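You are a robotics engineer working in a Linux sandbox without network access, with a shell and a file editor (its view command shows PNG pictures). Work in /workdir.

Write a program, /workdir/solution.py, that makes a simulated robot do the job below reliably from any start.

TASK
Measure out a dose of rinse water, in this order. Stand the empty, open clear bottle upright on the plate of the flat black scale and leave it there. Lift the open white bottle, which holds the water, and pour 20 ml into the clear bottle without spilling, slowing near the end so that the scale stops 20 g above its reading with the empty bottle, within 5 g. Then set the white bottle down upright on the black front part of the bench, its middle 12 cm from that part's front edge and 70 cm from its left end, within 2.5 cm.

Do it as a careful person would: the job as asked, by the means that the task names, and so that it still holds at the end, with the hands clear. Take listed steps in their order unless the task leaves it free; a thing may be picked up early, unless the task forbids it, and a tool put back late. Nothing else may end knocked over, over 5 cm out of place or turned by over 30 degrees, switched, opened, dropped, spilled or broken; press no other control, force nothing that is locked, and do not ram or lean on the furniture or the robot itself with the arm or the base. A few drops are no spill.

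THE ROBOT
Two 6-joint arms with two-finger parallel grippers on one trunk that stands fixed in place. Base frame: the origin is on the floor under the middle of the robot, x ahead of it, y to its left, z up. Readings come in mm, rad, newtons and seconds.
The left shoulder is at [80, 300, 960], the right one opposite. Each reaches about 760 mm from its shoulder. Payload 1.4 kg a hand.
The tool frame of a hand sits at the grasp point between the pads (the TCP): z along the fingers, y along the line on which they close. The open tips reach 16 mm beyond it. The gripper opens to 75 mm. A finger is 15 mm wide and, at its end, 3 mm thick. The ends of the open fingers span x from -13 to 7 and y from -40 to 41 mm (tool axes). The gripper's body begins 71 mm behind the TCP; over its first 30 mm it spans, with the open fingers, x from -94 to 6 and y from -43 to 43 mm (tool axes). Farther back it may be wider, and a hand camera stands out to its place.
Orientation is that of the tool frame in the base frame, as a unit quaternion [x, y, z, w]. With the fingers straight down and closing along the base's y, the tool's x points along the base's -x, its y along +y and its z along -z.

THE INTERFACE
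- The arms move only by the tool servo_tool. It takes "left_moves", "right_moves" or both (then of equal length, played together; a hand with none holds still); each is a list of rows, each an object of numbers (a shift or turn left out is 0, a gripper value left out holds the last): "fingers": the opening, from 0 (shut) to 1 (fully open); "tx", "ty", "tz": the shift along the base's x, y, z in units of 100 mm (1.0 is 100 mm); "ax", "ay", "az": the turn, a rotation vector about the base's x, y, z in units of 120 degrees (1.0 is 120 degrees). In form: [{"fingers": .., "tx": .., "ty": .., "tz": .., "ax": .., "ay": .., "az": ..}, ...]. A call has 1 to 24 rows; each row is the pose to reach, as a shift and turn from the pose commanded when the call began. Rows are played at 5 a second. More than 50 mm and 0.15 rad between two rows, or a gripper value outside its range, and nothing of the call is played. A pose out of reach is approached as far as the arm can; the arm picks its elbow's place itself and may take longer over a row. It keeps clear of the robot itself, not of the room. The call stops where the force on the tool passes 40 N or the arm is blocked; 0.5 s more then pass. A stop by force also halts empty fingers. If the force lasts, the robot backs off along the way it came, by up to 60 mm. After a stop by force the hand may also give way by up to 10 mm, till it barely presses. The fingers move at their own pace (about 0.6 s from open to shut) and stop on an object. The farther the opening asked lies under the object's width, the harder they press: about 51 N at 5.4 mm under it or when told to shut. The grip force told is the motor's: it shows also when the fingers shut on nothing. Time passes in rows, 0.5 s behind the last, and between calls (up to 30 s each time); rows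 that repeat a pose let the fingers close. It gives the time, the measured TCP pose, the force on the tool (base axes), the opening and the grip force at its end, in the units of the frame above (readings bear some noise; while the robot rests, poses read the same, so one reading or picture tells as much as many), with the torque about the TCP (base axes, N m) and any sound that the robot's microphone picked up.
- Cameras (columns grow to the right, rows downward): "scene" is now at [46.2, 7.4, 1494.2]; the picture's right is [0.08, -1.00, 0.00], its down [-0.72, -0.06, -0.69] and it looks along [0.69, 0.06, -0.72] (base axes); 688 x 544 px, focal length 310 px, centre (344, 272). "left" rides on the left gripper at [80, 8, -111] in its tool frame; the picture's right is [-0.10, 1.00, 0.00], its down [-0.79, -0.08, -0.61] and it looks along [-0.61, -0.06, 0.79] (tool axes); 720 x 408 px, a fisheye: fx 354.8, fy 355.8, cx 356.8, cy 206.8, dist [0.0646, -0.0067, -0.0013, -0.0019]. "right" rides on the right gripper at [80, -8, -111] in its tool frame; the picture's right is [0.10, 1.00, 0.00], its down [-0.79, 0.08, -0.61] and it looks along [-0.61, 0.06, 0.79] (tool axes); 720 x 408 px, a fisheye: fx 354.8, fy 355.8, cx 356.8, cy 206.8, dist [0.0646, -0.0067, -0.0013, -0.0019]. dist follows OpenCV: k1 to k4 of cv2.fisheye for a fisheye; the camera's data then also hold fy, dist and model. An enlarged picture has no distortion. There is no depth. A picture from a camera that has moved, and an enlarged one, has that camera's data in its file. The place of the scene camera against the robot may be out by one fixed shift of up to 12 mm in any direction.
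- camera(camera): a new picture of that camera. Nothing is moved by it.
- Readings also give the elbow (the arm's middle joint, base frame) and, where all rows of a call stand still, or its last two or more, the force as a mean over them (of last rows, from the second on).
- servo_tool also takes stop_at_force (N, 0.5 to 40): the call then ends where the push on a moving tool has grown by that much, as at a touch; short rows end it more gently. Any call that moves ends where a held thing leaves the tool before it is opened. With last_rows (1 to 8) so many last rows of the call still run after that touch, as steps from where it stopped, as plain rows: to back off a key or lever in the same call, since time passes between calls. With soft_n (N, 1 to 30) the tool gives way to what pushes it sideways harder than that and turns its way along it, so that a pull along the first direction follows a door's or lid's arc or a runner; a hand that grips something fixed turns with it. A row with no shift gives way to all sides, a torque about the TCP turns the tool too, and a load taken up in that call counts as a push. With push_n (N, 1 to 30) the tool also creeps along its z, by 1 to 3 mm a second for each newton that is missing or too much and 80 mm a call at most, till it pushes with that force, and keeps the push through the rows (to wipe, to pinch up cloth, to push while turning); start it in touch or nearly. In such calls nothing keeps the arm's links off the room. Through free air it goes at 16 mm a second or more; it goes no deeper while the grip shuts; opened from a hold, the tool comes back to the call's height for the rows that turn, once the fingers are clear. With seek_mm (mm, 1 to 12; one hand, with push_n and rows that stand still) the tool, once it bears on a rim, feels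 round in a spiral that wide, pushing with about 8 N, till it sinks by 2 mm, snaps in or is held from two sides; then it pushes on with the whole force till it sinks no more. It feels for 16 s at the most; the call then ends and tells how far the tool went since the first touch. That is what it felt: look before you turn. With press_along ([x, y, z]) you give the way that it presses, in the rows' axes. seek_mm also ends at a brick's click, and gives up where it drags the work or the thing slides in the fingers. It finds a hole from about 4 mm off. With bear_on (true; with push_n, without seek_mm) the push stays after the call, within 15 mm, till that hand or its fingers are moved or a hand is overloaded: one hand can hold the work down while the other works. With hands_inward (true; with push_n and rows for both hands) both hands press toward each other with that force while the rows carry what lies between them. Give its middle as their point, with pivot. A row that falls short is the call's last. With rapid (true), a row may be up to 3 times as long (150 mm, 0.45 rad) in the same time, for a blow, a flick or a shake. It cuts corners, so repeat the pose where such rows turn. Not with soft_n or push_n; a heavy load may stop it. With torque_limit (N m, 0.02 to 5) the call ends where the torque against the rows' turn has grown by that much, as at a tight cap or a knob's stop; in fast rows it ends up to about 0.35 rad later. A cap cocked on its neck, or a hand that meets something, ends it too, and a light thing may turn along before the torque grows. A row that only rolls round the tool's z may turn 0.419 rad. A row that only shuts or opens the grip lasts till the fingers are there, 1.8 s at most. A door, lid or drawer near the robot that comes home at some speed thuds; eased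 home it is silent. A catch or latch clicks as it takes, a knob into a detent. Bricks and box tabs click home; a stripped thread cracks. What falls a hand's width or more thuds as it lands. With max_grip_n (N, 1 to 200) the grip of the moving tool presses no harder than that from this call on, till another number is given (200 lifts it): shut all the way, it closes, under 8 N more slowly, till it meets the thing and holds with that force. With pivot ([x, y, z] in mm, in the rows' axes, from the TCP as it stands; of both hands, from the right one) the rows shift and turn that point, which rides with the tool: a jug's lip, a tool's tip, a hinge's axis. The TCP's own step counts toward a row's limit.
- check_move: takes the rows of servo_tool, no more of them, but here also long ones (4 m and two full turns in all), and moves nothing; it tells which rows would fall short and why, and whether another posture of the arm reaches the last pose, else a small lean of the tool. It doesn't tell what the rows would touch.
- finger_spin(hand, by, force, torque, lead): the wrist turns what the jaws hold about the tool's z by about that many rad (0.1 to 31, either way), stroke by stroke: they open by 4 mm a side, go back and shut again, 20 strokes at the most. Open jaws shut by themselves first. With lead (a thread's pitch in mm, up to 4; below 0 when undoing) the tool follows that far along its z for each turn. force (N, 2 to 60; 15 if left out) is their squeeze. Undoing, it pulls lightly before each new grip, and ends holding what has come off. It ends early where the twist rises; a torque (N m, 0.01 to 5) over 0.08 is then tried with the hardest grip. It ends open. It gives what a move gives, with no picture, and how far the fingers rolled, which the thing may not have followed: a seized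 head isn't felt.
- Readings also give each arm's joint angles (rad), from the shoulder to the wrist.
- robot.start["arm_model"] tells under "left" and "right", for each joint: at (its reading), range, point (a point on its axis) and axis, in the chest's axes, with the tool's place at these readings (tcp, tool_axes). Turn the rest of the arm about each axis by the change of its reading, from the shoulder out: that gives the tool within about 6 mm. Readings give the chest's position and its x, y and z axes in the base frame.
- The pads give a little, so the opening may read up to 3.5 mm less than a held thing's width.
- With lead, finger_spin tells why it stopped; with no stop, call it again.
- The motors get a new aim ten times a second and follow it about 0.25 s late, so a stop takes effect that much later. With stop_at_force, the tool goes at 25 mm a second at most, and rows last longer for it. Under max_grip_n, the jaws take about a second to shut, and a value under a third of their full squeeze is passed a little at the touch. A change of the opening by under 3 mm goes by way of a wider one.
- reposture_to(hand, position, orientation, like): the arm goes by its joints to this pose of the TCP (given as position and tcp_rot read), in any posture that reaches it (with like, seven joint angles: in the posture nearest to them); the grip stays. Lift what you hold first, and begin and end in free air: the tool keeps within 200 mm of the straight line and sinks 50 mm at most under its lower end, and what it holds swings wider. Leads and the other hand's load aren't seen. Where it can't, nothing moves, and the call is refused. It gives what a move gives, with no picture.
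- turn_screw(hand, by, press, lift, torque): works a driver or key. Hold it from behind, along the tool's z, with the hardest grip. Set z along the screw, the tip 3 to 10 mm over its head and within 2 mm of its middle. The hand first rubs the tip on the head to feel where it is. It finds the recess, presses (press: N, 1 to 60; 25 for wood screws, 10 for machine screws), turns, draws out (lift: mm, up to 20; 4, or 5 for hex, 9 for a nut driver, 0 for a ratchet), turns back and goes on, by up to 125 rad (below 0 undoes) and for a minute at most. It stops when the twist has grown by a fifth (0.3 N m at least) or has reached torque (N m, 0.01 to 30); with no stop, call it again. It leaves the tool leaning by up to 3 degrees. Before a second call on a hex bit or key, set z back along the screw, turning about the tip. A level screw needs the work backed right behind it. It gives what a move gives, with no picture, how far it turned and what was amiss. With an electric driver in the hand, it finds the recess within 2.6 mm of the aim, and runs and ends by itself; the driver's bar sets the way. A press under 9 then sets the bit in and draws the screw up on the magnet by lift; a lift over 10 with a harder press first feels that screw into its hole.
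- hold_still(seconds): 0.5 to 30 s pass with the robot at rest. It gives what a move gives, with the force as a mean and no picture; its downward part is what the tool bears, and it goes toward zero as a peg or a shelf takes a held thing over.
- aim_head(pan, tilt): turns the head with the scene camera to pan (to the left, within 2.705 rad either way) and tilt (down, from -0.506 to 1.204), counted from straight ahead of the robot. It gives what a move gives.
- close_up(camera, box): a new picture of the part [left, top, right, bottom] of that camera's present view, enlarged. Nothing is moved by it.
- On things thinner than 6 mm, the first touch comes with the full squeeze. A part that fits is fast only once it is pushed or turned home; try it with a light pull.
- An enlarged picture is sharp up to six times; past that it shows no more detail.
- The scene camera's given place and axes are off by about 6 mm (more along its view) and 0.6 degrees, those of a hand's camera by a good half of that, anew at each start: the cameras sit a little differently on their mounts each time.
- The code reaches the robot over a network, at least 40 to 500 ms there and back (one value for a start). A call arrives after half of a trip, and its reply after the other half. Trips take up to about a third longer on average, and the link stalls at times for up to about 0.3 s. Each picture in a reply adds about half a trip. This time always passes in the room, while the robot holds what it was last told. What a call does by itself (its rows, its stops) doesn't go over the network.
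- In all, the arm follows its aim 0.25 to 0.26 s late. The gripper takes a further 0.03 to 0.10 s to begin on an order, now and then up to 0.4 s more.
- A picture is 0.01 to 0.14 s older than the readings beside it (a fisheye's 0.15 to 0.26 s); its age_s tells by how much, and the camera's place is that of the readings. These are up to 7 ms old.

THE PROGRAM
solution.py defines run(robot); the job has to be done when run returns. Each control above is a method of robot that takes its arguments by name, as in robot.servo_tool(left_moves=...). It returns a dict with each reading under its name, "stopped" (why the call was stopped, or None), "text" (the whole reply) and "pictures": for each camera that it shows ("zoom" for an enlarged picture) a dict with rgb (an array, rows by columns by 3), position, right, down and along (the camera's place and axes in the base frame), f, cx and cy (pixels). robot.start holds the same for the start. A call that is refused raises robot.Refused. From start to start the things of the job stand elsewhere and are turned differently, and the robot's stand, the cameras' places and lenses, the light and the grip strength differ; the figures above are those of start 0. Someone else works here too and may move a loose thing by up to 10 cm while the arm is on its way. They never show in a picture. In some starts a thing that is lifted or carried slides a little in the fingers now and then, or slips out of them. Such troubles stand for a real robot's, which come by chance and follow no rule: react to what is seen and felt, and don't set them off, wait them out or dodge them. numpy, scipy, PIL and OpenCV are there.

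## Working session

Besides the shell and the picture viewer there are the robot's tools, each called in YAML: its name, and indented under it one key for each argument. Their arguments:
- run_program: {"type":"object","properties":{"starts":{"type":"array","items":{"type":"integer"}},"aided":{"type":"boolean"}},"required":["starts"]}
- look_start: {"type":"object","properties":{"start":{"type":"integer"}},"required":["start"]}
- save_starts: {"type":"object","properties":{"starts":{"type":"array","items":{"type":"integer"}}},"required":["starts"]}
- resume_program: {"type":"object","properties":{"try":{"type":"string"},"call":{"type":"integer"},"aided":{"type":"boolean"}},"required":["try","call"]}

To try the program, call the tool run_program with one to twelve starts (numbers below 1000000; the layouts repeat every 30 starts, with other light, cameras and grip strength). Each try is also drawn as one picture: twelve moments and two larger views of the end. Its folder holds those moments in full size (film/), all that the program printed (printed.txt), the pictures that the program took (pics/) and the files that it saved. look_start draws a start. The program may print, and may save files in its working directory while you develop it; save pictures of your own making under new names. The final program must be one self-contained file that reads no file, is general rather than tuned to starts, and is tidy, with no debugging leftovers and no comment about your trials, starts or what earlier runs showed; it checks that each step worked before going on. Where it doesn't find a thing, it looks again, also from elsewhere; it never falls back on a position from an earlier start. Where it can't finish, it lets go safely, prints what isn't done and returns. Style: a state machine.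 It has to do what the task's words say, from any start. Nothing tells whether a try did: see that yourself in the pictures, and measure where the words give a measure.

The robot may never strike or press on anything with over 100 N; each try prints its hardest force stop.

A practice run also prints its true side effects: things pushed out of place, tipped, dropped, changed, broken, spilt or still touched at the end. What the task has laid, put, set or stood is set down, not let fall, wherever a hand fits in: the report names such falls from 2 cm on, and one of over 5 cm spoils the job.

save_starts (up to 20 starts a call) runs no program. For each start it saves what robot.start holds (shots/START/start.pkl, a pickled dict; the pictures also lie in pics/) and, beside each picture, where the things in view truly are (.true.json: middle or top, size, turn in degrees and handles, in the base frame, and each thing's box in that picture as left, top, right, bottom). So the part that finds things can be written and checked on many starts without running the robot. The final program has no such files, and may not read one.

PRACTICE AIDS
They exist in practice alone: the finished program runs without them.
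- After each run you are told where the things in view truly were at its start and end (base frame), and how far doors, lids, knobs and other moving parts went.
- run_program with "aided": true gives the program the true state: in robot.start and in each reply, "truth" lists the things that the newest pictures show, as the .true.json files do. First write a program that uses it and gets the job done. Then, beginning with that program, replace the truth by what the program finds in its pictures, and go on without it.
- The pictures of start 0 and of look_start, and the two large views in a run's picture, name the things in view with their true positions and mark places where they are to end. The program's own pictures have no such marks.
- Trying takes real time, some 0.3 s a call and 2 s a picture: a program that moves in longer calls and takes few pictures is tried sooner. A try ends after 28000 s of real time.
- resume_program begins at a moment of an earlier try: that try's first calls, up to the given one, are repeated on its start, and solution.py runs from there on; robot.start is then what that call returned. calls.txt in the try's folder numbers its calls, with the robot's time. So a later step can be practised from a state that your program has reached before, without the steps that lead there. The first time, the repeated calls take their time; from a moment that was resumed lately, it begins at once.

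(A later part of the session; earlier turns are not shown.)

```bash
cd /workdir && cat src/c_robot.py && cat dev/x_log.py
```

```text
# ---------------------------------------------------------------- the robot

def eased(seconds):
    """The share of a move that is done after each of its rows, for a gentle start and end."""
    rows = int(5 * seconds) + 1
    t = np.arange(1, rows + 1) / rows
    return t - 0.6 * np.sin(2 * np.pi * t) / (2 * np.pi)


class Link:
    """The robot's controls, with the newest readings and the cameras' present views."""

    def __init__(self, robot):
        self.robot = robot
        self.readings = dict(robot.start)
        self.lenses = {name: Picture(data) for name, data in robot.start["pictures"].items()}
        self.arms = {side: Arm(self, side) for side in ("left", "right")}
        self.mounts = {}
        for side, arm in self.arms.items():
            place, axes = arm.pose()
            lens = self.lenses[side]
            self.mounts[side] = (axes.T @ (lens.origin - place), lens.axes @ axes)

    def call(self, control, **arguments):
        try:
            reply = getattr(self.robot, control)(**arguments)
        except self.robot.Refused as refusal:
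            raise Setback(f"{control} was refused: {refusal}") from refusal
        self.readings.update(reply)
        return reply

    def wait(self, seconds):
        self.call("hold_still", seconds=seconds)

    def look(self, camera):
        self.lenses[camera] = self.picture(camera, self.call("camera", camera=camera)["pictures"][camera])
        return self.lenses[camera]

    def picture(self, camera, data):
        picture = Picture(data)
        if camera in self.arms:
            self.arms[camera].true_up(picture)
        return picture

    def close_up(self, camera, points, margin):
        """An enlarged picture that takes in the points and a margin of so many mm round them."""
        lens = self.lenses[camera]
        if camera in self.arms:
            place, axes = self.arms[camera].pose()
            offset, mounted = self.mounts[camera]
            lens.origin, lens.axes = place + axes @ offset, mounted @ axes.T
        points = np.atleast_2d(points)
        pixels = lens.project(points)
        pad = margin * lens.focal[0] / np.linalg.norm(points - lens.origin, axis=1).min()
        full = np.array([lens.width, lens.height])
        size = np.minimum(np.ptp(pixels, axis=0) + 2 * pad, full)
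        low = np.clip((pixels.min(axis=0) + pixels.max(axis=0) - size) / 2, 0, full - size)
        box = [int(v) for v in (*low, *(low + size))]
        return self.picture(camera, self.call("close_up", camera=camera, box=box)["pictures"]["zoom"])


class Arm:
    """One arm. Its soft joints are sent ahead of their goal by their sag and their friction."""

    STIFFNESS = np.array([80.0, 70.0, 75.0, 10.0, 10.0, 10.0]) * 1000  # N mm per rad
    FRICTION = np.array([0.0035, 0.004, 0.0055, 0.0075, 0.0045, 0.0045])  # rad, with no torque on the joint
    FRICTION_PER_REACH = np.array([0.0, 0.016, 0.004, 0.0, 0.0, 0.0]) / 1000  # rad per mm
    FRICTION_PER_SAG = np.array([0.0, 0.08, 0.03, 0.0, 0.05, 0.05])
    READY = np.array([0.0, 0.3, 1.9, 0.0, 1.57, 0.0])  # the posture that all poses are reached from
    MAX_ROWS = 24

    def __init__(self, link, side):
        self.link, self.side = link, side
        model = link.readings["arm_model"][side]
        chest = np.array(link.readings["chest position"])
        self.used = [i for i, axis in enumerate(model["axis"]) if np.any(axis)]
        self.points = np.array(model["point"])[self.used] + chest
        self.joint_axes = unit(np.array(model["axis"])[self.used])
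        self.zero = np.array(model["at"])[self.used]
        self.limits = np.array(model["range"])[self.used]
        self.tcp = np.array(model["tcp"]) + chest
        self.tool = Rotation.from_matrix(np.array(model["tool_axes"]).T).as_matrix()
        self.skew = np.eye(3)  # how the hand is truly turned against its readings, in its own axes
        self.slip = np.zeros(3)  # how its camera truly lies against the given place, in the same axes
        self.base = self.points[0]
        self.aim = self.joints()
        self.bias = np.zeros(6)
        self.weight, self.weight_at = 0.0, np.zeros(3)

    def reading(self, name):
        return self.link.readings[f"{self.side}_{name}"]

    def forward(self, q):
        """The tool's place and axes at joint angles q, and its Jacobian."""
        axes, shift, points, spins = np.eye(3), np.zeros(3), [], []
        turns = Rotation.from_rotvec(self.joint_axes * (q - self.zero)[:, None]).as_matrix()
        for point, axis, rotation in zip(self.points, self.joint_axes, turns):
            points.append(axes @ point + shift)
            spins.append(axes @ axis)
            shift = shift + axes @ (point - rotation @ point)
            axes = axes @ rotation
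        place = axes @ self.tcp + shift
        jacobian = np.vstack([np.cross(spins, place - np.array(points)).T, np.array(spins).T])
        return place, axes @ self.tool @ self.skew, jacobian

    def inverse(self, place, axes, q):
        """The joint angles near q that come nearest to a pose, and by how many mm they miss it."""
        scale = np.array([1, 1, 1, 200, 200, 200.0])
        low, high = self.limits[:, 0] + 0.04, self.limits[:, 1] - 0.04
        low[2] = 0.42
        for _ in range(40):
            at, turned, jacobian = self.forward(q)
            miss = np.concatenate([place - at, turn_between(turned, axes)]) * scale
            if np.linalg.norm(miss) < 0.02:
                break
            jacobian = jacobian * scale[:, None]
            step = np.linalg.solve(jacobian.T @ jacobian + 25 * np.eye(6), jacobian.T @ miss)
            q = np.clip(q + step / max(1.0, np.abs(step).max() / 0.3), low, high)
        return q, np.linalg.norm(miss)

    def reaches(self, place, axes):
        return self.inverse(place, axes, self.READY)[1] < 1.0

    def joints(self):
        """The joint angles, sharpened by the finer reading of the tool's place."""
        q = np.array(self.reading("joint angles"))[self.used]
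        place, _, jacobian = self.forward(q)
        return q + np.linalg.pinv(jacobian[:3], rcond=0.1) @ (self.reading("position") - place)

    def pose(self):
        return self.forward(self.joints())[:2]

    def correct(self, rotation):
        """Take note that the hand is truly turned so much from where it was believed to be."""
        axes = self.pose()[1]
        self.skew = Rotation.from_matrix(self.skew @ axes.T @ rotation @ axes).as_matrix()

    def true_up(self, picture):
        """Put a picture of this hand's camera where that camera truly is."""
        place, axes = self.pose()
        rotation = axes @ self.skew @ axes.T
        picture.origin = place + rotation @ (picture.origin - place) + axes @ self.slip
        picture.axes = picture.axes @ rotation.T

    def give(self, q, weight):
        """How far the joints sag under a held weight, and half the width of their friction band."""
        place, axes, jacobian = self.forward(q)
        force = weight * UP
        sag = jacobian.T @ np.concatenate([force, np.cross(axes @ self.weight_at, force)]) / self.STIFFNESS
        reach = np.linalg.norm((place - self.base)[:2])
        return sag, self.FRICTION + self.FRICTION_PER_REACH * reach + self.FRICTION_PER_SAG * np.abs(sag)

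    def follow(self, poses, weight=None):
        """Take the tool through poses, one a row, while the held weight changes to the given one."""
        weights = np.linspace(self.weight, self.weight if weight is None else weight, len(poses) + 1)[1:]
        first = before = q = self.joints()
        sag, band = self.give(q, self.weight)
        play = np.clip(self.aim - q - sag - self.bias, -band, band)
        aims = []
        for (place, axes), held in zip(poses, weights):
            goal, miss = self.inverse(place, axes, q)
            if miss > 15:
                raise Setback(f"the {self.side} arm cannot reach {np.round(place)}")
            sag, band = self.give(goal, held)
            play = np.clip(play + 4 * (goal - q), -band, band)
            aims.append(goal + sag + self.bias + play)
            before, q = (q, goal) if np.abs(goal - q).max() > 1e-4 else (before, goal)
        self.send(aims)
        self.weight = weights[-1]
        self.learn(first, np.sign(q - before))

    def send(self, aims, fingers=None, **options):
        """Send joint aims as rows of servo_tool, split up where a row would be too long."""
        steps, last = [], self.aim
        for aim in aims:
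            (a, a_axes, _), (b, b_axes, _) = self.forward(last), self.forward(aim)
            parts = int(max(np.linalg.norm(b - a) / 46, np.linalg.norm(turn_between(a_axes, b_axes)) / 0.14)) + 1
            steps += list(np.linspace(last, aim, parts + 1)[1:])
            last = aim
        for start in range(0, len(steps), self.MAX_ROWS):
            origin, origin_axes, _ = self.forward(self.aim)
            batch, rows = steps[start:start + self.MAX_ROWS], []
            for aim in batch:
                place, axes, _ = self.forward(aim)
                values = [*(place - origin) / 100, *turn_between(origin_axes, axes) / np.radians(120)]
                row = dict(zip(("tx", "ty", "tz", "ax", "ay", "az"), map(float, values)))
                rows.append(row if fingers is None else {**row, "fingers": fingers})
            reply = self.link.call("servo_tool", **{f"{self.side}_moves": rows}, **options)
            self.aim = batch[-1]
            if reply["stopped"]:
                self.aim, self.bias = self.joints(), np.zeros(6)
                raise Setback(f"the {self.side} arm was stopped: {reply['stopped']}")

    def learn(self, first, way):
        """Shift the friction band so that it fits where the joints have come to rest."""
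        q = self.joints()
        sag, band = self.give(q, self.weight)
        lead = self.aim - q - sag
        ran = (q - first) * way > 0.008
        self.bias = np.where(ran, self.bias / 2 + (lead - way * band) / 4, self.bias)
        self.bias = np.clip(self.bias, lead - band, lead + band)

    def move(self, place, axes, speed=120.0):
        """Go straight to a pose at so many mm a second."""
        start, start_axes = self.pose()
        rotation = turn_between(start_axes, axes)
        shares = eased(max(np.linalg.norm(place - start) / speed, np.linalg.norm(rotation) / 0.5))
        self.follow([(start + s * (place - start), turn(s * rotation) @ start_axes) for s in shares])

    def settle(self, place, axes, within, speed=120.0):
        """Go straight to a pose and correct until the readings are within so many mm of it."""
        for _ in range(4):
            self.move(place, axes, speed)
            if np.linalg.norm(self.pose()[0] - place) <= within:
                break

    def travel(self, place, axes):
        """Go to a pose through free air, turning all joints evenly."""
        start = self.joints()
        way = self.inverse(place, axes, self.READY)[0] - start
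        self.follow([self.forward(start + s * way)[:2] for s in eased(np.abs(way).max() / 0.5)])

    def touch_down(self, place, axes):
        """Lower the held thing round the place where it should land, until the tool stays behind its aim."""
        lags, bias = [], self.bias
        for height in range(26, -31, -4):
            self.follow([(place + height * UP, axes)] * 2)
            self.bias = bias
            lags.append(self.pose()[0][2] - place[2] - height)
            if lags[-1] - min(lags[-3:]) > 5.5:
                return self.follow([(self.pose()[0], axes)] * 2, weight=0.0)
        raise Setback(f"the {self.side} hand found nothing to set its load on")

    def park(self):
        """Draw the hand straight back and up, and swing it aside, where it hides nothing from the head."""
        azimuth = 70 if self.side == "left" else -70
        parked = (self.base + 290 * heading(azimuth)) * [1, 1, 0] + 1000 * UP
        place, axes = self.pose()
        if np.linalg.norm(place - parked) < 30:
            return
        facing = bearing(axes[:, 1]) - 90
        back = np.clip(np.linalg.norm((place - self.base)[:2]) - 330, 0, 90)
        if back > 5:
            self.move(place - back * heading(facing) + back / 2 * UP, axes, speed=80)
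        self.move(self.pose()[0] * [1, 1, 0] + 1000 * UP, hand_axes(facing, 35), speed=150)
        self.travel(parked, hand_axes(azimuth, 35))

    def grip(self, fingers, **options):
        """Work the fingers while the arm stands still."""
        self.send([self.aim] * 5, fingers=fingers, **options)


# ---- dev: logging only, the truth is printed but never steers
import pickle, time, sys, traceback
np.set_printoptions(precision=1,suppress=True,linewidth=200)
NAMES={'left':'clear spray bottle','right':'alcohol refill bottle'}
class Logged:
    def __init__(s,robot):
        s.r=robot; s.start=robot.start; s.Refused=robot.Refused; s.T={}; s.tag=''; s.n=0; s.clock=0; s.note('start',{},robot.start,0)
    def note(s,name,k,r,dt):
        for t in r.get('truth',[]):
            o=s.T.get(t['name']); s.T[t['name']]=t
            if o and 'centre' in t and np.linalg.norm(np.array(o['centre'])-t['centre'])>8 and not any(b.held and NAMES[b.arm.side]==t['name'] for b in (JOB[0].clear,JOB[0].white)) and 'bottle' in t['name']+' ' or o and t['name']=='parcel scale' and np.linalg.norm(np.array(o['centre'])-t['centre'])>5:
                print('   ## TRUE MOVE',t['name'],o['centre'],t['centre'],t.get('tilt'))
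        s.clock=r.get('clock',s.clock)
        d={a:v for a,v in r.items() if a not in('pictures','text','truth')}
        d['truth']={t['name']:t for t in r.get('truth',[]) if 'bottle' in t['name'] or 'scale' in t['name'] or 'bench' in t['name']}
        d['pics']={c:{**p,'rgb':cv2.imencode('.png',np.ascontiguousarray(p['rgb'][:,:,::-1]),[cv2.IMWRITE_PNG_COMPRESSION,1])[1].tobytes()} for c,p in r.get('pictures',{}).items()}
        f=sys._getframe(); st=[]
        while f:
            if f.f_code.co_name not in('f','note','call','close_up','look','send','follow'): st.append(f.f_code.co_name)
            if f.f_code.co_name=='run': break
            f=f.f_back
        arms={h:dict(skew=a.skew,slip=a.slip,bias=a.bias,aim=a.aim) for h,a in JOB[0].link.arms.items()} if JOB else {}
        with open('log.pkl','ab') as f: pickle.dump(dict(name=name,args=k,reply=d,dt=dt,tag=st[0],stack=st,arms=arms),f)
        odd=[(a,v) for a,v in r.items() if a not in s.start and v!='' and not any(w in a for w in('joints allow','mean force','truth','text'))]
        if r.get('stopped') or odd: print('   !!',s.n,name,r.get('stopped'),odd)
        s.n+=1
    def __getattr__(s,name):
        def f(**k):
            t=time.time(); r=getattr(s.r,name)(**k); s.note(name,k,r,time.time()-t); return r
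        return f
JOB=[]; LOG=[]
def say(*a): print(f'{LOG[0].clock:6.1f} #{LOG[0].n-1:3d}',*a)
def tfoot(side):
    t=LOG[0].T.get(NAMES[side]); return np.array([*t['centre'][:2],t['foot_top_z'][0]]) if t else np.full(3,np.nan)
def ttilt(side): return LOG[0].T.get(NAMES[side],{}).get('tilt')
def after(cls,name,show):
    old=getattr(cls,name)
    def f(s,*a,**k):
        r=old(s,*a,**k)
        try: show(s,r,*a,**k)
        except Exception as e: print('show',name,repr(e))
        return r
    setattr(cls,name,f)
Q=[]
after(Shape,'fit',lambda s,r,*a:Q.append(round(r[2],2)))
def q():
    r=list(Q); Q.clear(); return r
def skew(a): return np.degrees(Rotation.from_matrix(a.skew).as_rotvec())
def truelip():
    t=LOG[0].T.get(NAMES['right']); J=JOB[0]
    if not t: return ''
    u=J.white.arm.pose()[1]@J.white.axes_at_grip.T@UP; hz=unit(u*[1,1,0]); tl=np.radians(t['tilt'])
    lip=np.array(t['centre'])+75*(hz*np.sin(tl)+UP*np.cos(tl))+11*(hz*np.cos(tl)-UP*np.sin(tl))-tfoot('left')-180*UP
    return f"tilt {J.spout.tilt:.1f} read {np.degrees(np.arccos(u[2])):.1f} true {t['tilt']} lip {np.array([lip@heading(128),lip@heading(38),lip[2]])}"
after(Bottle,'look_for',lambda s,r,m,sp,o=None:say('  look_for',s.name,sp,q(),None if r is None else r-tfoot(s.arm.side)))
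after(Bottle,'sight',lambda s,r,sp:say('  sight',s.name,sp,q(),'arm-true',s.foot+s.offset-tfoot(s.arm.side),'skew',skew(s.arm),'slip',s.arm.slip,'tilt',ttilt(s.arm.side)))
after(Bottle,'off_centre',lambda s,r:say('    off centre %.1f'%r))
after(Bottle,'approach',lambda s,r:say('  approached; true foot',tfoot(s.arm.side),ttilt(s.arm.side),'was',s.was))
after(Bottle,'confirm',lambda s,r:setattr(s,'was',tfoot(s.arm.side)))
after(Bottle,'pick_up',lambda s,r:say('  picked',s.name,s.arm.reading('gripper_width'),s.arm.reading('grasp_force')))
after(Bottle,'set_down',lambda s,r,*a:say('  set',s.name,'offset',s.offset))
after(Scale,'read',lambda s,r:say('  grams',r,truelip() if JOB[0].spout.tilt>0 else ''))
def lipmiss(s):
    m=s.lip()-s.target; return np.array([m@s.TOWARD,m@s.ASIDE,m[2]])
_creep=Spout.creep_to
def creep(s,t,*a):
    q0=s.white.arm.joints(); a0=s.white.arm.aim; _creep(s,t,*a)
    say('  creep %.2f read %.2f'%(t,s.read_tilt()),'lip',lipmiss(s),'daim',np.round(1000*(s.white.arm.aim-a0)).astype(int),'dq',np.round(1000*(s.white.arm.joints()-q0)).astype(int))
Spout.creep_to=creep
after(Spout,'steady',lambda s,r:say('  steady lip',lipmiss(s)))
after(Spout,'glance',lambda s,r,sp:say('  glance',q(),'err',np.array([r[1]@heading(128),r[1]@heading(38),r[1][2]]),truelip()))
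after(Job,'find_things',lambda s,r:say('  goal err',s.goal-(np.array(LOG[0].T['repair bench']['top'])+[-330,-100,0]) if LOG[0].T else s.goal,'display',s.scale.centre,s.scale.yaw))
def _td(self,place,axes,old=Arm.touch_down):
    fol=self.follow; lags=[]
    def f(poses,**k): fol(poses,**k); lags.append(self.pose()[0][2]-poses[-1][0][2])
    self.follow=f
    try: old(self,place,axes)
    finally: del self.follow; say('  lags',np.array(lags),'landed at %.1f'%(self.pose()[0][2]-place[2]))
    if LOG[0].T: self.link.look(self.side); say('  before opening',tfoot(self.side),ttilt(self.side))
Arm.touch_down=_td
def _state(name):
    old=getattr(Job,name)
    def f(s):
        say(name.upper(),f'[{time.time()-T0[0]:.0f} s]')
        try: return old(s)
        except Setback: say('  qualities',q()); raise
    setattr(Job,name,f)
T0=[0]
for _s in State:
    if _s is not State.DONE: _state(_s.name.lower())
def run(robot):
    T0[0]=time.time(); JOB.clear(); LOG[:]=[Logged(robot)]
    try:
        JOB.append(Job(LOG[0])); JOB[0].run(); say('END',f'[{time.time()-T0[0]:.0f} s]')
    except Exception: print(traceback.format_exc())
```

```bash
cd /workdir && cut -c1-190 runs/020_start25/printed.txt | grep -v 'sight\|look_for\|off centre' | head -230
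```

```text
   0.0 #  0 SURVEY [0 s]
  17.9 # 10   grams 0 
  17.9 # 12   goal err [-1.1 15.   0. ] display [563.5  83.5 778. ] 0.0
  17.9 # 12 FETCH_CLEAR [36 s]
  44.0 # 27   approached; true foot [643. 280. 760.] 0 was [643. 280. 760.]
  49.8 # 30   picked clear bottle 64.4 17.3
  49.8 # 30 PLACE_CLEAR [90 s]
  49.8 # 31   grams 0 
  53.6 # 33   grams 0 
  66.3 # 43   lags [-0.   0.  -1.2 -0.2  0.4  0.6 -0.5  2.6  6.3 -0.1] landed at 0.2
  66.3 # 44   before opening [649.  59. 778.] 1
  70.6 # 46   set clear bottle offset [ -0.7 -15.8  17.5]
  70.6 # 46 TARE [137 s]
  74.8 # 50   grams 38 
  76.6 # 52   grams 38 
  78.4 # 54   grams 38 
  78.4 # 54 FETCH_WHITE [152 s]
  98.7 # 67   approached; true foot [ 666. -103.  760.] 0 was [ 666. -103.  760.]
 104.2 # 70   picked white bottle 66.1 35.7
 104.2 # 70 BRING [208 s]
 113.9 # 76   glance [0.59, 1.39] err [-0.6 -0.7 -3.7] tilt 55.0 read 54.8 true 54 lip [-31.3  -1.   21.2]
 117.8 # 79   glance [0.63, 1.44] err [-0.3 -0.8 -3.8] tilt 55.0 read 54.8 true 54 lip [-30.5  -0.4  21.2]
 117.8 # 79 AIM [258 s]
 122.9 # 81   glance [0.64, 1.33] err [0.1 0.4 0.7] tilt 63.0 read 62.9 true 62 lip [-9.7  1.7 24.5]
 126.3 # 83   glance [0.63, 1.27] err [-0.1  0.2 -0.3] tilt 68.0 read 68.1 true 67 lip [-5.3  2.8 19.2]
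 130.3 # 85   glance [0.67, 1.3] err [ 0.3 -3.2  0.5] tilt 72.0 read 72.0 true 70 lip [-3.   3.7  9.3]
 134.7 # 88   glance [0.55, 1.15] err [-1.4 -6.   2.5] tilt 72.0 read 72.3 true 68 lip [-2.8  4.3 12.9]
 143.3 # 92   steady lip [-3.6  3.2  9.8]
 143.3 # 92 POUR [369 s]
 145.0 # 93   creep 74.00 read 74.25 lip [0.  2.2 7.3] daim [  0   0   1  -2 -33 -57] dq [  0  -2   8  -7 -24 -60]
 145.0 # 94   grams 47 tilt 74.0 read 74.3 true 71 lip [ 6.3 10.9  9. ]
 146.8 # 96   grams 58 tilt 74.0 read 74.2 true 71 lip [ 6.3 10.9  9. ]
 148.8 # 97   creep 69.00 read 68.83 lip [-4.9  7.7 18.7] daim [  0   0   0 -40  37 138] dq [  0   0  -6 -29  28 133]
 148.8 # 97 WEIGH [400 s]
 150.1 # 99   grams 38 tilt 69.0 read 68.8 true 65 lip [ 2.9 15.1 19.7]
 151.9 #101   grams 38 tilt 69.0 read 68.8 true 65 lip [ 2.9 15.1 19.7]
 153.8 #103   grams 38 tilt 69.0 read 68.8 true 65 lip [ 2.9 15.1 19.7]
the pour was cut short
 155.7 #104 AIM [430 s]
 156.9 #106   glance [0.56, 1.41] err [-0.6 -3.7  1.8] tilt 63.0 read 63.1 true 59 lip [-6.8  7.1 35.2]
 156.9 #107   glance [0.56, 1.4] err [-0.6 -3.7  2. ] tilt 63.0 read 63.1 true 59 lip [-6.8  7.1 35.2]
 163.3 #110   glance [0.65, 1.45] err [ 0.6 -3.7  1.8] tilt 63.0 read 63.2 true 59 lip [-6.8  7.1 35.2]
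 168.3 #112   glance [0.64, 1.4] err [0.2 0.2 1.4] tilt 68.0 read 68.0 true 64 lip [-3.7 13.5 30. ]
 172.3 #114   glance [0.66, 1.36] err [-0.   0.2  0.2] tilt 72.0 read 72.1 true 67 lip [-0.7 12.5 11.2]
 176.6 #117   glance [0.63, 1.17] err [0. 0. 0.] tilt 72.0 read 72.1 true 67 lip [ 0.1 13.  11.2]
 185.3 #121   steady lip [-3.6  2.9 16.8]
 185.3 #121 POUR [623 s]
 187.2 #122   creep 74.00 read 73.94 lip [ 2.   0.6 15.3] daim [  0   0   1  33 -35 -68] dq [  3   0  -7  21 -22 -56]
 187.2 #123   grams 38 tilt 74.0 read 73.9 true 69 lip [ 4.4 11.  16.6]
   ## TRUE MOVE clear spray bottle [648.0, 58.0, 868.0] [640.0, 63.0, 869.0] 0
 188.9 #124   creep 74.35 read 74.27 lip [-0.7 -3.7  3.2] daim [ 0 -1  1 21 22 -4] dq [-2  0 17 21 12 -8]
 188.9 #125   glance [0.34, 1.09] err [0.5 1.7 0.9] tilt 74.3 read 74.3 true 69 lip [-5.1 10.1  6.6]
 192.8 #126   creep 69.35 read 69.17 lip [-3.9  6.2 18. ] daim [  0   0   0 -68  20 135] dq [ -1   1  -2 -56  14 125]
 192.8 #126 WEIGH [669 s]
 194.2 #128   grams 38 tilt 69.3 read 69.2 true 65 lip [-8.8 18.6 18.7]
 196.0 #130   grams 38 tilt 69.3 read 69.2 true 65 lip [-8.8 18.6 19.7]
 197.8 #132   grams 38 tilt 69.3 read 69.2 true 65 lip [-8.8 18.6 19.7]
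the pour was cut short
 199.8 #133 AIM [696 s]
 201.0 #135   glance [0.44, 1.39] err [-0.6 -2.4 -0.3] tilt 63.0 read 63.0 true 59 lip [-18.1  13.2  33.2]
 204.6 #137   glance [0.44, 1.34] err [-0.  -1.1  2.2] tilt 68.0 read 67.9 true 63 lip [-17.3  16.4  29.2]
 208.1 #139   glance [0.45, 1.19] err [-0.   0.3 -1.1] tilt 72.0 read 71.8 true 67 lip [-13.6  17.4  11.2]
 212.2 #142   glance [0.58, 1.32] err [-0.6  5.4 -1.3] tilt 72.0 read 71.8 true 67 lip [-13.6  17.4  11.2]
 216.4 #143   steady lip [-1.5  2.8 15.8]
 216.4 #143 POUR [753 s]
 218.0 #144   creep 74.00 read 73.77 lip [ 1.3  0.3 13. ] daim [  0   0   0  28 -22 -57] dq [  0  -3   4  12 -15 -44]
 218.0 #145   grams 38 tilt 74.0 read 73.8 true 69 lip [ 3.6 11.1 14.6]
 219.8 #146   creep 74.35 read 74.25 lip [ 1.2 -0.4 11.2] daim [  0   0   0   0   0 -12] dq [  0   1  -1   6   0 -11]
 219.8 #147   glance [0.6, 1.28] err [0.  0.5 0.7] tilt 74.3 read 74.2 true 69 lip [ 3.6 10.9 14.6]
 219.8 #148   grams 38 tilt 74.3 read 74.2 true 69 lip [ 3.6 10.9 14.6]
 224.1 #149   creep 74.70 read 74.64 lip [ 1.2 -0.  12.3] daim [ 0  0  0  0  0 -9] dq [ 0 -2  2 -2  0 -8]
 224.1 #150   glance [0.61, 1.28] err [-0.   0.1 -0.1] tilt 74.7 read 74.6 true 70 lip [ 3.9 10.6 13.3]
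 224.1 #151   grams 38 tilt 74.7 read 74.6 true 70 lip [ 4.7 11.2 13.3]
 228.2 #152   creep 75.05 read 75.08 lip [ 1.1 -0.1 12. ] daim [ 0  0  0  0  0 -8] dq [ 0 -1  1 -1  0 -9]
 228.2 #153   glance [0.63, 1.31] err [ 0.  -0.   0.1] tilt 75.0 read 75.1 true 70 lip [ 4.7 10.9 14.3]
 228.2 #154   grams 38 tilt 75.0 read 75.1 true 70 lip [ 4.7 10.9 14.3]
 232.5 #155   creep 75.40 read 75.51 lip [ 1.1 -0.3 12.3] daim [ 0  0  0  0  0 -7] dq [ 0 -1  0  0  0 -9]
 232.5 #156   glance [0.62, 1.31] err [-0.  -0.1 -0.2] tilt 75.4 read 75.5 true 71 lip [ 4.9 10.5 13. ]
 232.5 #157   grams 38 tilt 75.4 read 75.5 true 71 lip [ 4.9 10.5 14. ]
 236.7 #158   creep 75.75 read 75.99 lip [ 1.1 -0.6 12.1] daim [ 0  0  0  0  0 -5] dq [  0  -1   0   1   0 -10]
 236.7 #159   glance [0.61, 1.3] err [0.  0.1 0.2] tilt 75.7 read 76.0 true 71 lip [ 4.9 10.2 14. ]
 236.7 #160   grams 38 tilt 75.7 read 76.0 true 71 lip [ 4.9 10.2 14. ]
 240.8 #161   creep 76.10 read 76.15 lip [ 1.6 -2.   9.8] daim [ 0  0  0 11  0 -6] dq [ 0 -6 15 -2  0 -5]
 240.8 #162   glance [0.61, 1.3] err [-0.   0.1 -0.2] tilt 76.1 read 76.1 true 71 lip [ 4.7  8.6 11. ]
 240.8 #163   grams 38 tilt 76.1 read 76.1 true 71 lip [ 4.7  8.6 11. ]
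 245.2 #164   creep 76.45 read 76.35 lip [ 1.8 -2.8  8.2] daim [ 0  0  0  0  0 -8] dq [ 0  2 -5 11  0 -6]
 245.2 #165   glance [0.6, 1.29] err [0.2 0.1 2.3] tilt 76.4 read 76.3 true 71 lip [ 4.7  8.5 13. ]
 249.1 #166   creep 71.45 read 71.52 lip [-3.1  0.3 17.9] daim [  0   0   0 -20  38 135] dq [ -1  -1  -7  -4  32 123]
 249.1 #166 WEIGH [926 s]
 250.4 #168   grams 38 tilt 71.4 read 71.5 true 67 lip [ 0.3 10.9 18.2]
 252.2 #170   grams 38 tilt 71.4 read 71.5 true 67 lip [ 0.3 10.9 18.2]
 254.0 #172   grams 38 tilt 71.4 read 71.5 true 67 lip [ 0.3 10.8 18.2]
the pour was cut short
 255.9 #173 AIM [951 s]
 257.2 #175   glance [0.6, 1.45] err [-0.2 -0.4 -1.6] tilt 63.0 read 63.1 true 59 lip [-9.9 11.  30.2]
 260.9 #177   glance [0.58, 1.39] err [0.2 0.2 1.6] tilt 68.0 read 67.9 true 64 lip [-8.1 12.8 31. ]
 264.6 #179   glance [0.66, 1.32] err [-0.   0.2  0.1] tilt 72.0 read 71.8 true 67 lip [-4.9 12.9 10.2]
 268.1 #182   glance [0.55, 1.18] err [-0.3 -1.2  0.1] tilt 72.0 read 71.8 true 67 lip [-4.3 12.1 10.2]
 273.2 #184   steady lip [-2.5  3.6 14.9]
 273.2 #184 POUR [1054 s]
 275.5 #185   creep 74.95 read 74.94 lip [ 0.2  0.3 10.6] daim [  0   0   0  20 -26 -82] dq [ -1  -9  20   0 -21 -77]
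 275.5 #186   grams 39 tilt 74.9 read 74.9 true 70 lip [ 2.6 11.7 12.3]
 277.2 #187   creep 75.30 read 75.43 lip [ 0.4  0.2 10. ] daim [ 0  0  0  0  0 -8] dq [ 1  1  0  0  2 -9]
 277.2 #188   glance [0.65, 1.07] err [0.2 0.4 0.5] tilt 75.3 read 75.4 true 71 lip [ 2.9 11.5 12. ]
 277.2 #189   grams 38 tilt 75.3 read 75.4 true 71 lip [ 2.9 11.5 12. ]
 280.9 #190   creep 75.65 read 75.38 lip [ 0.6  0.7 11.2] daim [ 0  0  0  0  0 -6] dq [ 0 -1  0 -1 -2  0]
 280.9 #191   glance [0.65, 1.1] err [-0.   0.  -0.4] tilt 75.6 read 75.4 true 71 lip [ 2.9 11.3 12. ]
 280.9 #192   grams 38 tilt 75.6 read 75.4 true 71 lip [ 2.9 11.3 12. ]
 284.6 #193   creep 76.00 read 75.96 lip [ 0.8 -0.5 11.6] daim [  0   0   0   0   0 -13] dq [  0   0 -11  20   1 -14]
 284.6 #194   glance [0.66, 1.07] err [0.1 0.2 0.9] tilt 76.0 read 76.0 true 71 lip [ 3.5 10.2 15. ]
 284.6 #195   grams 38 tilt 76.0 read 76.0 true 71 lip [ 3.5 10.2 15. ]
 288.4 #196   creep 76.35 read 76.26 lip [ 1.  -2.5  7.9] daim [ 0  0  0 24  0 -9] dq [  0  -2   9   9  -1 -10]
 288.4 #197   glance [0.63, 1.13] err [-0.  -0.1  0.1] tilt 76.3 read 76.3 true 71 lip [ 3.9  8.  10. ]
 292.1 #198   creep 71.35 read 71.66 lip [-1.5  3.4 20.4] daim [  0   0   0 -40  31 133] dq [  3  -1  -9 -28  28 120]
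 292.1 #198 WEIGH [1192 s]
 293.5 #200   grams 38 tilt 71.3 read 71.7 true 66 lip [-1.5 15.  21.5]
 295.3 #202   grams 38 tilt 71.3 read 71.7 true 66 lip [-1.5 14.9 21.5]
 297.1 #204   grams 38 tilt 71.3 read 71.7 true 66 lip [-1.5 14.9 21.5]
the pour was cut short
 299.1 #205 AIM [1226 s]
 300.4 #207   glance [0.61, 1.42] err [-1.2 -4.8  0.2] tilt 63.0 read 62.8 true 58 lip [-10.8  13.   28.4]
 300.4 #208   glance [0.58, 1.38] err [-1.2 -4.8  0.6] tilt 63.0 read 62.8 true 58 lip [-10.8  13.   29.4]
 306.0 #211   glance [0.63, 1.4] err [ 0.3 -3.6  0.3] tilt 63.0 read 62.9 true 58 lip [-11.6  12.3  30.4]
 310.7 #213   glance [0.64, 1.41] err [0.2 0.2 1.6] tilt 68.0 read 67.8 true 62 lip [-5.  16.3 24.5]
 314.4 #215   glance [0.67, 1.25] err [-0.1  0.3 -0.5] tilt 72.0 read 71.8 true 66 lip [-3.4 16.7 17.5]
 318.4 #218   glance [0.62, 1.26] err [-0.3 -0.9 -0.3] tilt 72.0 read 71.8 true 66 lip [-3.4 16.7 18.5]
 324.4 #220   steady lip [-1.6  2.3 13.9]
 324.4 #220 POUR [1307 s]
 326.4 #221   creep 74.95 read 75.09 lip [-0.7  1.8 13.8] daim [  0   0   0  -1 -17 -74] dq [ -1   0   0  -6 -13 -68]
 326.4 #222   grams 38 tilt 74.9 read 75.1 true 69 lip [ 2.3 17.  16.6]
 328.2 #223   creep 75.30 read 75.14 lip [ 0.6  0.7 14.2] daim [ 0  0  1 13  0 -6] dq [ 2  0 -9 18  0 -3]
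 328.2 #224   glance [0.58, 1.14] err [ 0.  -0.4  1.1] tilt 75.3 read 75.1 true 69 lip [ 2.1 15.5 17.6]
 328.2 #225   grams 38 tilt 75.3 read 75.1 true 69 lip [ 2.7 14.8 17.6]
 332.4 #226   creep 75.65 read 75.76 lip [ 2.4 -2.3 11.6] daim [  0  -1   1  25   0 -13] dq [  2   1  -5  25  -1 -18]
 332.4 #227   glance [0.61, 1.16] err [0.1 0.3 0.5] tilt 75.6 read 75.8 true 69 lip [ 4.7 13.3 14.6]
 332.4 #228   grams 38 tilt 75.6 read 75.8 true 69 lip [ 4.7 13.3 14.6]
 336.4 #229   creep 76.00 read 76.08 lip [ 1.3 -2.3 11.4] daim [ 0  0  0  0 22 12] dq [ 1 -1  1  3 15  2]
 336.4 #230   glance [0.61, 1.19] err [ 0. -0.  0.] tilt 76.0 read 76.1 true 69 lip [ 2.4 12.5 13.6]
 340.1 #231   creep 71.00 read 71.20 lip [-3.6  0.7 14.6] daim [  0   0   0 -17  30 127] dq [ -2   0   6 -15  25 120]
 340.1 #231 WEIGH [1404 s]
 341.4 #233   grams 38 tilt 71.0 read 71.3 true 65 lip [-1.5 15.2 15.7]
 343.2 #235   grams 38 tilt 71.0 read 71.3 true 65 lip [-1.5 15.2 14.7]
 345.1 #237   grams 38 tilt 71.0 read 71.3 true 65 lip [-1.5 15.2 14.7]
the pour was cut short
 347.0 #238 AIM [1432 s]
 348.2 #240   glance [0.59, 1.4] err [-1.3 -4.1 -1.7] tilt 63.0 read 62.6 true 56 lip [-12.4  15.5  29.8]
 348.2 #241   glance [0.59, 1.41] err [-1.2 -4.1 -1.4] tilt 63.0 read 62.6 true 56 lip [-12.4  15.5  29.8]
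 354.4 #244   glance [0.68, 1.36] err [ 0.  -2.6 -1.4] tilt 63.0 read 62.6 true 56 lip [-12.4  15.5  30.8]
 359.3 #246   glance [0.67, 1.4] err [0.2 0.4 1.5] tilt 68.0 read 67.9 true 61 lip [-6.1 21.6 34.7]
 363.6 #248   glance [0.66, 1.31] err [ 0.1 -0.3  0.8] tilt 72.0 read 72.1 true 65 lip [-3.4 20.1 13.7]
 367.7 #251   glance [0.62, 1.25] err [-0.3 -1.5  0.8] tilt 72.0 read 72.2 true 65 lip [-3.4 20.  13.7]
 372.4 #252   steady lip [-2.3  3.2 14.1]
 372.4 #252 POUR [1523 s]
 374.5 #253   creep 74.95 read 75.20 lip [ 1.1  2.7 15.7] daim [  0   0   0  -1 -20 -79] dq [  2  -2  -2  -3 -16 -70]
 374.5 #254   grams 38 tilt 74.9 read 75.2 true 68 lip [ 3.1 19.9 16.9]
 376.2 #255   creep 75.30 read 75.17 lip [ 1.4  0.4 10.9] daim [ 0 -1  2 28  0 -5] dq [ 0 -6 19  3 -3 -4]
 376.2 #256   glance [0.41, 1.1] err [-1.4 -5.9  1.8] tilt 75.3 read 75.2 true 66 lip [ 0.8 18.7 14.5]
 379.9 #257   creep 70.30 read 70.14 lip [-1.9  3.3 21.3] daim [  0   0   0 -30  40 133] dq [  1  -1 -17   4  26 121]
 379.9 #257 WEIGH [1576 s]
 381.2 #259   grams 38 tilt 70.3 read 70.2 true 62 lip [-3.8 21.7 23.5]
 383.0 #261   grams 38 tilt 70.3 read 70.2 true 62 lip [-3.8 21.6 24.5]
 384.8 #263   grams 38 tilt 70.3 read 70.2 true 62 lip [-3.8 21.7 24.5]
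the pour was cut short
 386.8 #264 AIM [1592 s]
 388.1 #266   glance [0.46, 1.27] err [-2.2 -8.3 -0.8] tilt 63.0 read 63.0 true 56 lip [-13.3  19.5  33.8]
 388.1 #267   glance [0.47, 1.06] err [-2.2 -8.3 -0.6] tilt 63.0 read 63.0 true 56 lip [-13.3  19.5  33.8]
 393.7 #270   glance [0.66, 0.93] err [ 0.1 -5.  -1.3] tilt 63.0 read 63.0 true 56 lip [-13.3  19.5  34.8]
 393.7 #270   qualities []
AIM: the right arm cannot reach [694.  30. 965.]
 393.7 #270 RECOVER [1620 s]
 413.6 #280   lags [ 8.4 -1.2  1.5  3.2  3.1  7.  10.9 -0.1] landed at 12.8
 413.6 #281   before opening [675. -99. 755.] 20
 418.1 #283   set white bottle offset [ 7.7 -8.8 14.9]
 418.1 #283 SURVEY [1658 s]
 437.0 #293   grams 38 
 437.0 #295   goal err [-1.  15.3  0. ] display [563.5  83.5 778. ] 0.0
 437.0 #295 TARE [1692 s]
 448.9 #299   grams 38 
 450.7 #301   grams 38 
 452.6 #303   grams 38 
 452.6 #303 FETCH_WHITE [1712 s]
 470.1 #314   approached; true foot [705. -86. 760.] 0 was [705. -86. 760.]
 475.6 #317   picked white bottle 67.5 34.4
 475.6 #317 BRING [1755 s]
 484.7 #323   glance [0.6, 1.46] err [-0.6 -1.1 -2.8] tilt 55.0 read 54.8 true 54 lip [-32.3   2.2  22.2]
 488.3 #326   glance [0.63, 1.44] err [-0.2 -1.  -2.8] tilt 55.0 read 54.8 true 54 lip [-31.5   2.8  22.2]
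 488.3 #326 AIM [1796 s]
 493.2 #328   glance [0.61, 1.38] err [ 0.3 -2.1  0.7] tilt 63.0 read 63.1 true 62 lip [-6.7  2.5 25.5]
 496.4 #330   glance [0.61, 1.34] err [0.  0.2 0.4] tilt 68.0 read 67.7 true 66 lip [-5.3  6.3 19.5]
 499.8 #332   glance [0.63, 1.31] err [-0.1  0.1 -1.4] tilt 72.0 read 71.7 true 70 lip [-1.3  6.2  7.3]
 503.6 #335   glance [0.6, 1.14] err [-0.1  0.1 -1.5] tilt 72.0 read 71.7 true 70 lip [-1.3  6.1  7.3]
 509.0 #337   steady lip [-2.2  2.6 16.9]
 509.0 #337 POUR [1877 s]
 511.0 #338   creep 74.95 read 74.65 lip [-0.7 -1.3  9.5] daim [  0   0   0  20 -17 -79] dq [ -2  -1   6  20 -18 -65]
 511.0 #339   grams 38 tilt 74.9 read 74.7 true 73 lip [ 3.   3.1 12.4]
 512.7 #340   creep 75.30 read 75.43 lip [-0.7 -0.  11.2] daim [  0   0   0 -25   0 -12] dq [  0   0   0 -12   0 -14]
 512.7 #341   glance [0.57, 1.01] err [0.3 0.8 1.4] tilt 75.3 read 75.4 true 74 lip [ 1.9  3.9 14.1]
 512.7 #342   grams 38 tilt 75.3 read 75.4 true 74 lip [ 1.9  3.9 14.1]
 516.7 #343   creep 75.65 read 75.43 lip [ 0.1 -1.1 11.1] daim [ 0  0  0 23  0 -6] dq [-1 -4  6 10 -4 -5]
 516.7 #344   glance [0.63, 1.07] err [ 0.   0.3 -0.7] tilt 75.6 read 75.4 true 74 lip [ 2.5  2.9 12.1]
 516.7 #345   grams 38 tilt 75.6 read 75.4 true 74 lip [ 2.5  2.9 12.1]
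 520.8 #346   creep 76.00 read 76.00 lip [ 0.8 -0.9  9.8] daim [  0   0   0   0   0 -12] dq [ 2  1 -1  1  5 -9]
 520.8 #347   glance [0.63, 1.09] err [-0.1 -0.4  0.3] tilt 76.0 read 76.0 true 74 lip [ 1.7  2.2 12.1]
 520.8 #348   grams 38 tilt 76.0 read 76.0 true 74 lip [ 2.5  2.8 13.1]
 525.0 #349   creep 76.35 read 76.22 lip [ 1.4 -2.2  6.9] daim [ 0  0  0  0  0 -7] dq [  0   0   6   1  -6 -10]
 525.0 #350   glance [0.61, 1.1] err [0.  0.  0.4] tilt 76.3 read 76.2 true 75 lip [3.2 1.4 8.8]
 525.0 #351   grams 38 tilt 76.3 read 76.2 true 75 lip [3.2 1.4 8.8]
 529.2 #352   creep 76.70 read 77.08 lip [ 0.2  0.8 17.2] daim [  0   0   0 -28   0  -8] dq [ -1  -1 -14 -16   0 -11]
 529.2 #353   glance [0.6, 1.04] err [-0.1  0.1 -0.7] tilt 76.7 read 77.1 true 76 lip [ 2.4  4.9 17.5]
 529.2 #354   grams 38 tilt 76.7 read 77.1 true 76 lip [ 2.4  4.9 17.5]
 533.5 #355   creep 77.05 read 77.01 lip [ 2.1 -3.3  7.4] daim [ 0  0  0 50  1 -5] dq [ 2  0  7 31  0 -7]
 533.5 #356   glance [0.59, 1.06] err [-0.1 -0.5  0.2] tilt 77.0 read 77.0 true 75 lip [ 3.  -0.6  9.8]
 537.3 #357   creep 72.05 read 71.91 lip [-2.9  0.5 14.6] daim [  0   0   0 -39  32 135] dq [ -2  -2   6 -28  22 128]
 537.3 #357 WEIGH [2034 s]
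 538.6 #359   grams 38 tilt 72.0 read 71.9 true 71 lip [-0.6  4.2 15. ]
 540.4 #361   grams 38 tilt 72.0 read 71.9 true 71 lip [-0.6  4.2 15. ]
 542.2 #363   grams 38 tilt 72.0 read 71.9 true 71 lip [-0.6  4.2 15. ]
the pour was cut short
 544.4 #364 AIM [2066 s]
 545.6 #366   glance [0.58, 1.39] err [ 0.1 -0.9  2.4] tilt 63.0 read 63.2 true 62 lip [-9.9  4.6 34.5]
 549.5 #368   glance [0.58, 1.28] err [-0.2 -1.2  0.7] tilt 68.0 read 67.7 true 66 lip [-11.1   5.2  22.5]
 553.4 #370   glance [0.57, 1.17] err [-0.   0.1 -0.9] tilt 72.0 read 72.2 true 71 lip [-6.3  9.3 13. ]
 557.0 #373   glance [0.7, 1.29] err [-0.2  2.1 -1.1] tilt 72.0 read 72.2 true 71 lip [-6.3  9.3 14. ]
 562.8 #375   steady lip [-2.7  2.7 16.6]
 562.8 #375 POUR [2158 s]
 565.3 #376   creep 75.55 read 75.42 lip [-0.1 -0.7 14.6] daim [  0   0   0  27 -21 -93] dq [  0  -6   3  16 -19 -87]
 565.3 #377   grams 38 tilt 75.5 read 75.4 true 74 lip [ 3.3  3.6 17.1]
 567.1 #378   creep 75.90 read 75.83 lip [ 0.3 -2.4 14.9] daim [  0   0   1  19   0 -12] dq [  0  -1  -9  21   0 -11]
 567.1 #379   glance [0.67, 1.34] err [0.  0.3 0.7] tilt 75.9 read 75.8 true 74 lip [ 3.1  2.  17.1]
 567.1 #380   grams 38 tilt 75.9 read 75.8 true 74 lip [ 3.1  2.  18.1]
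```

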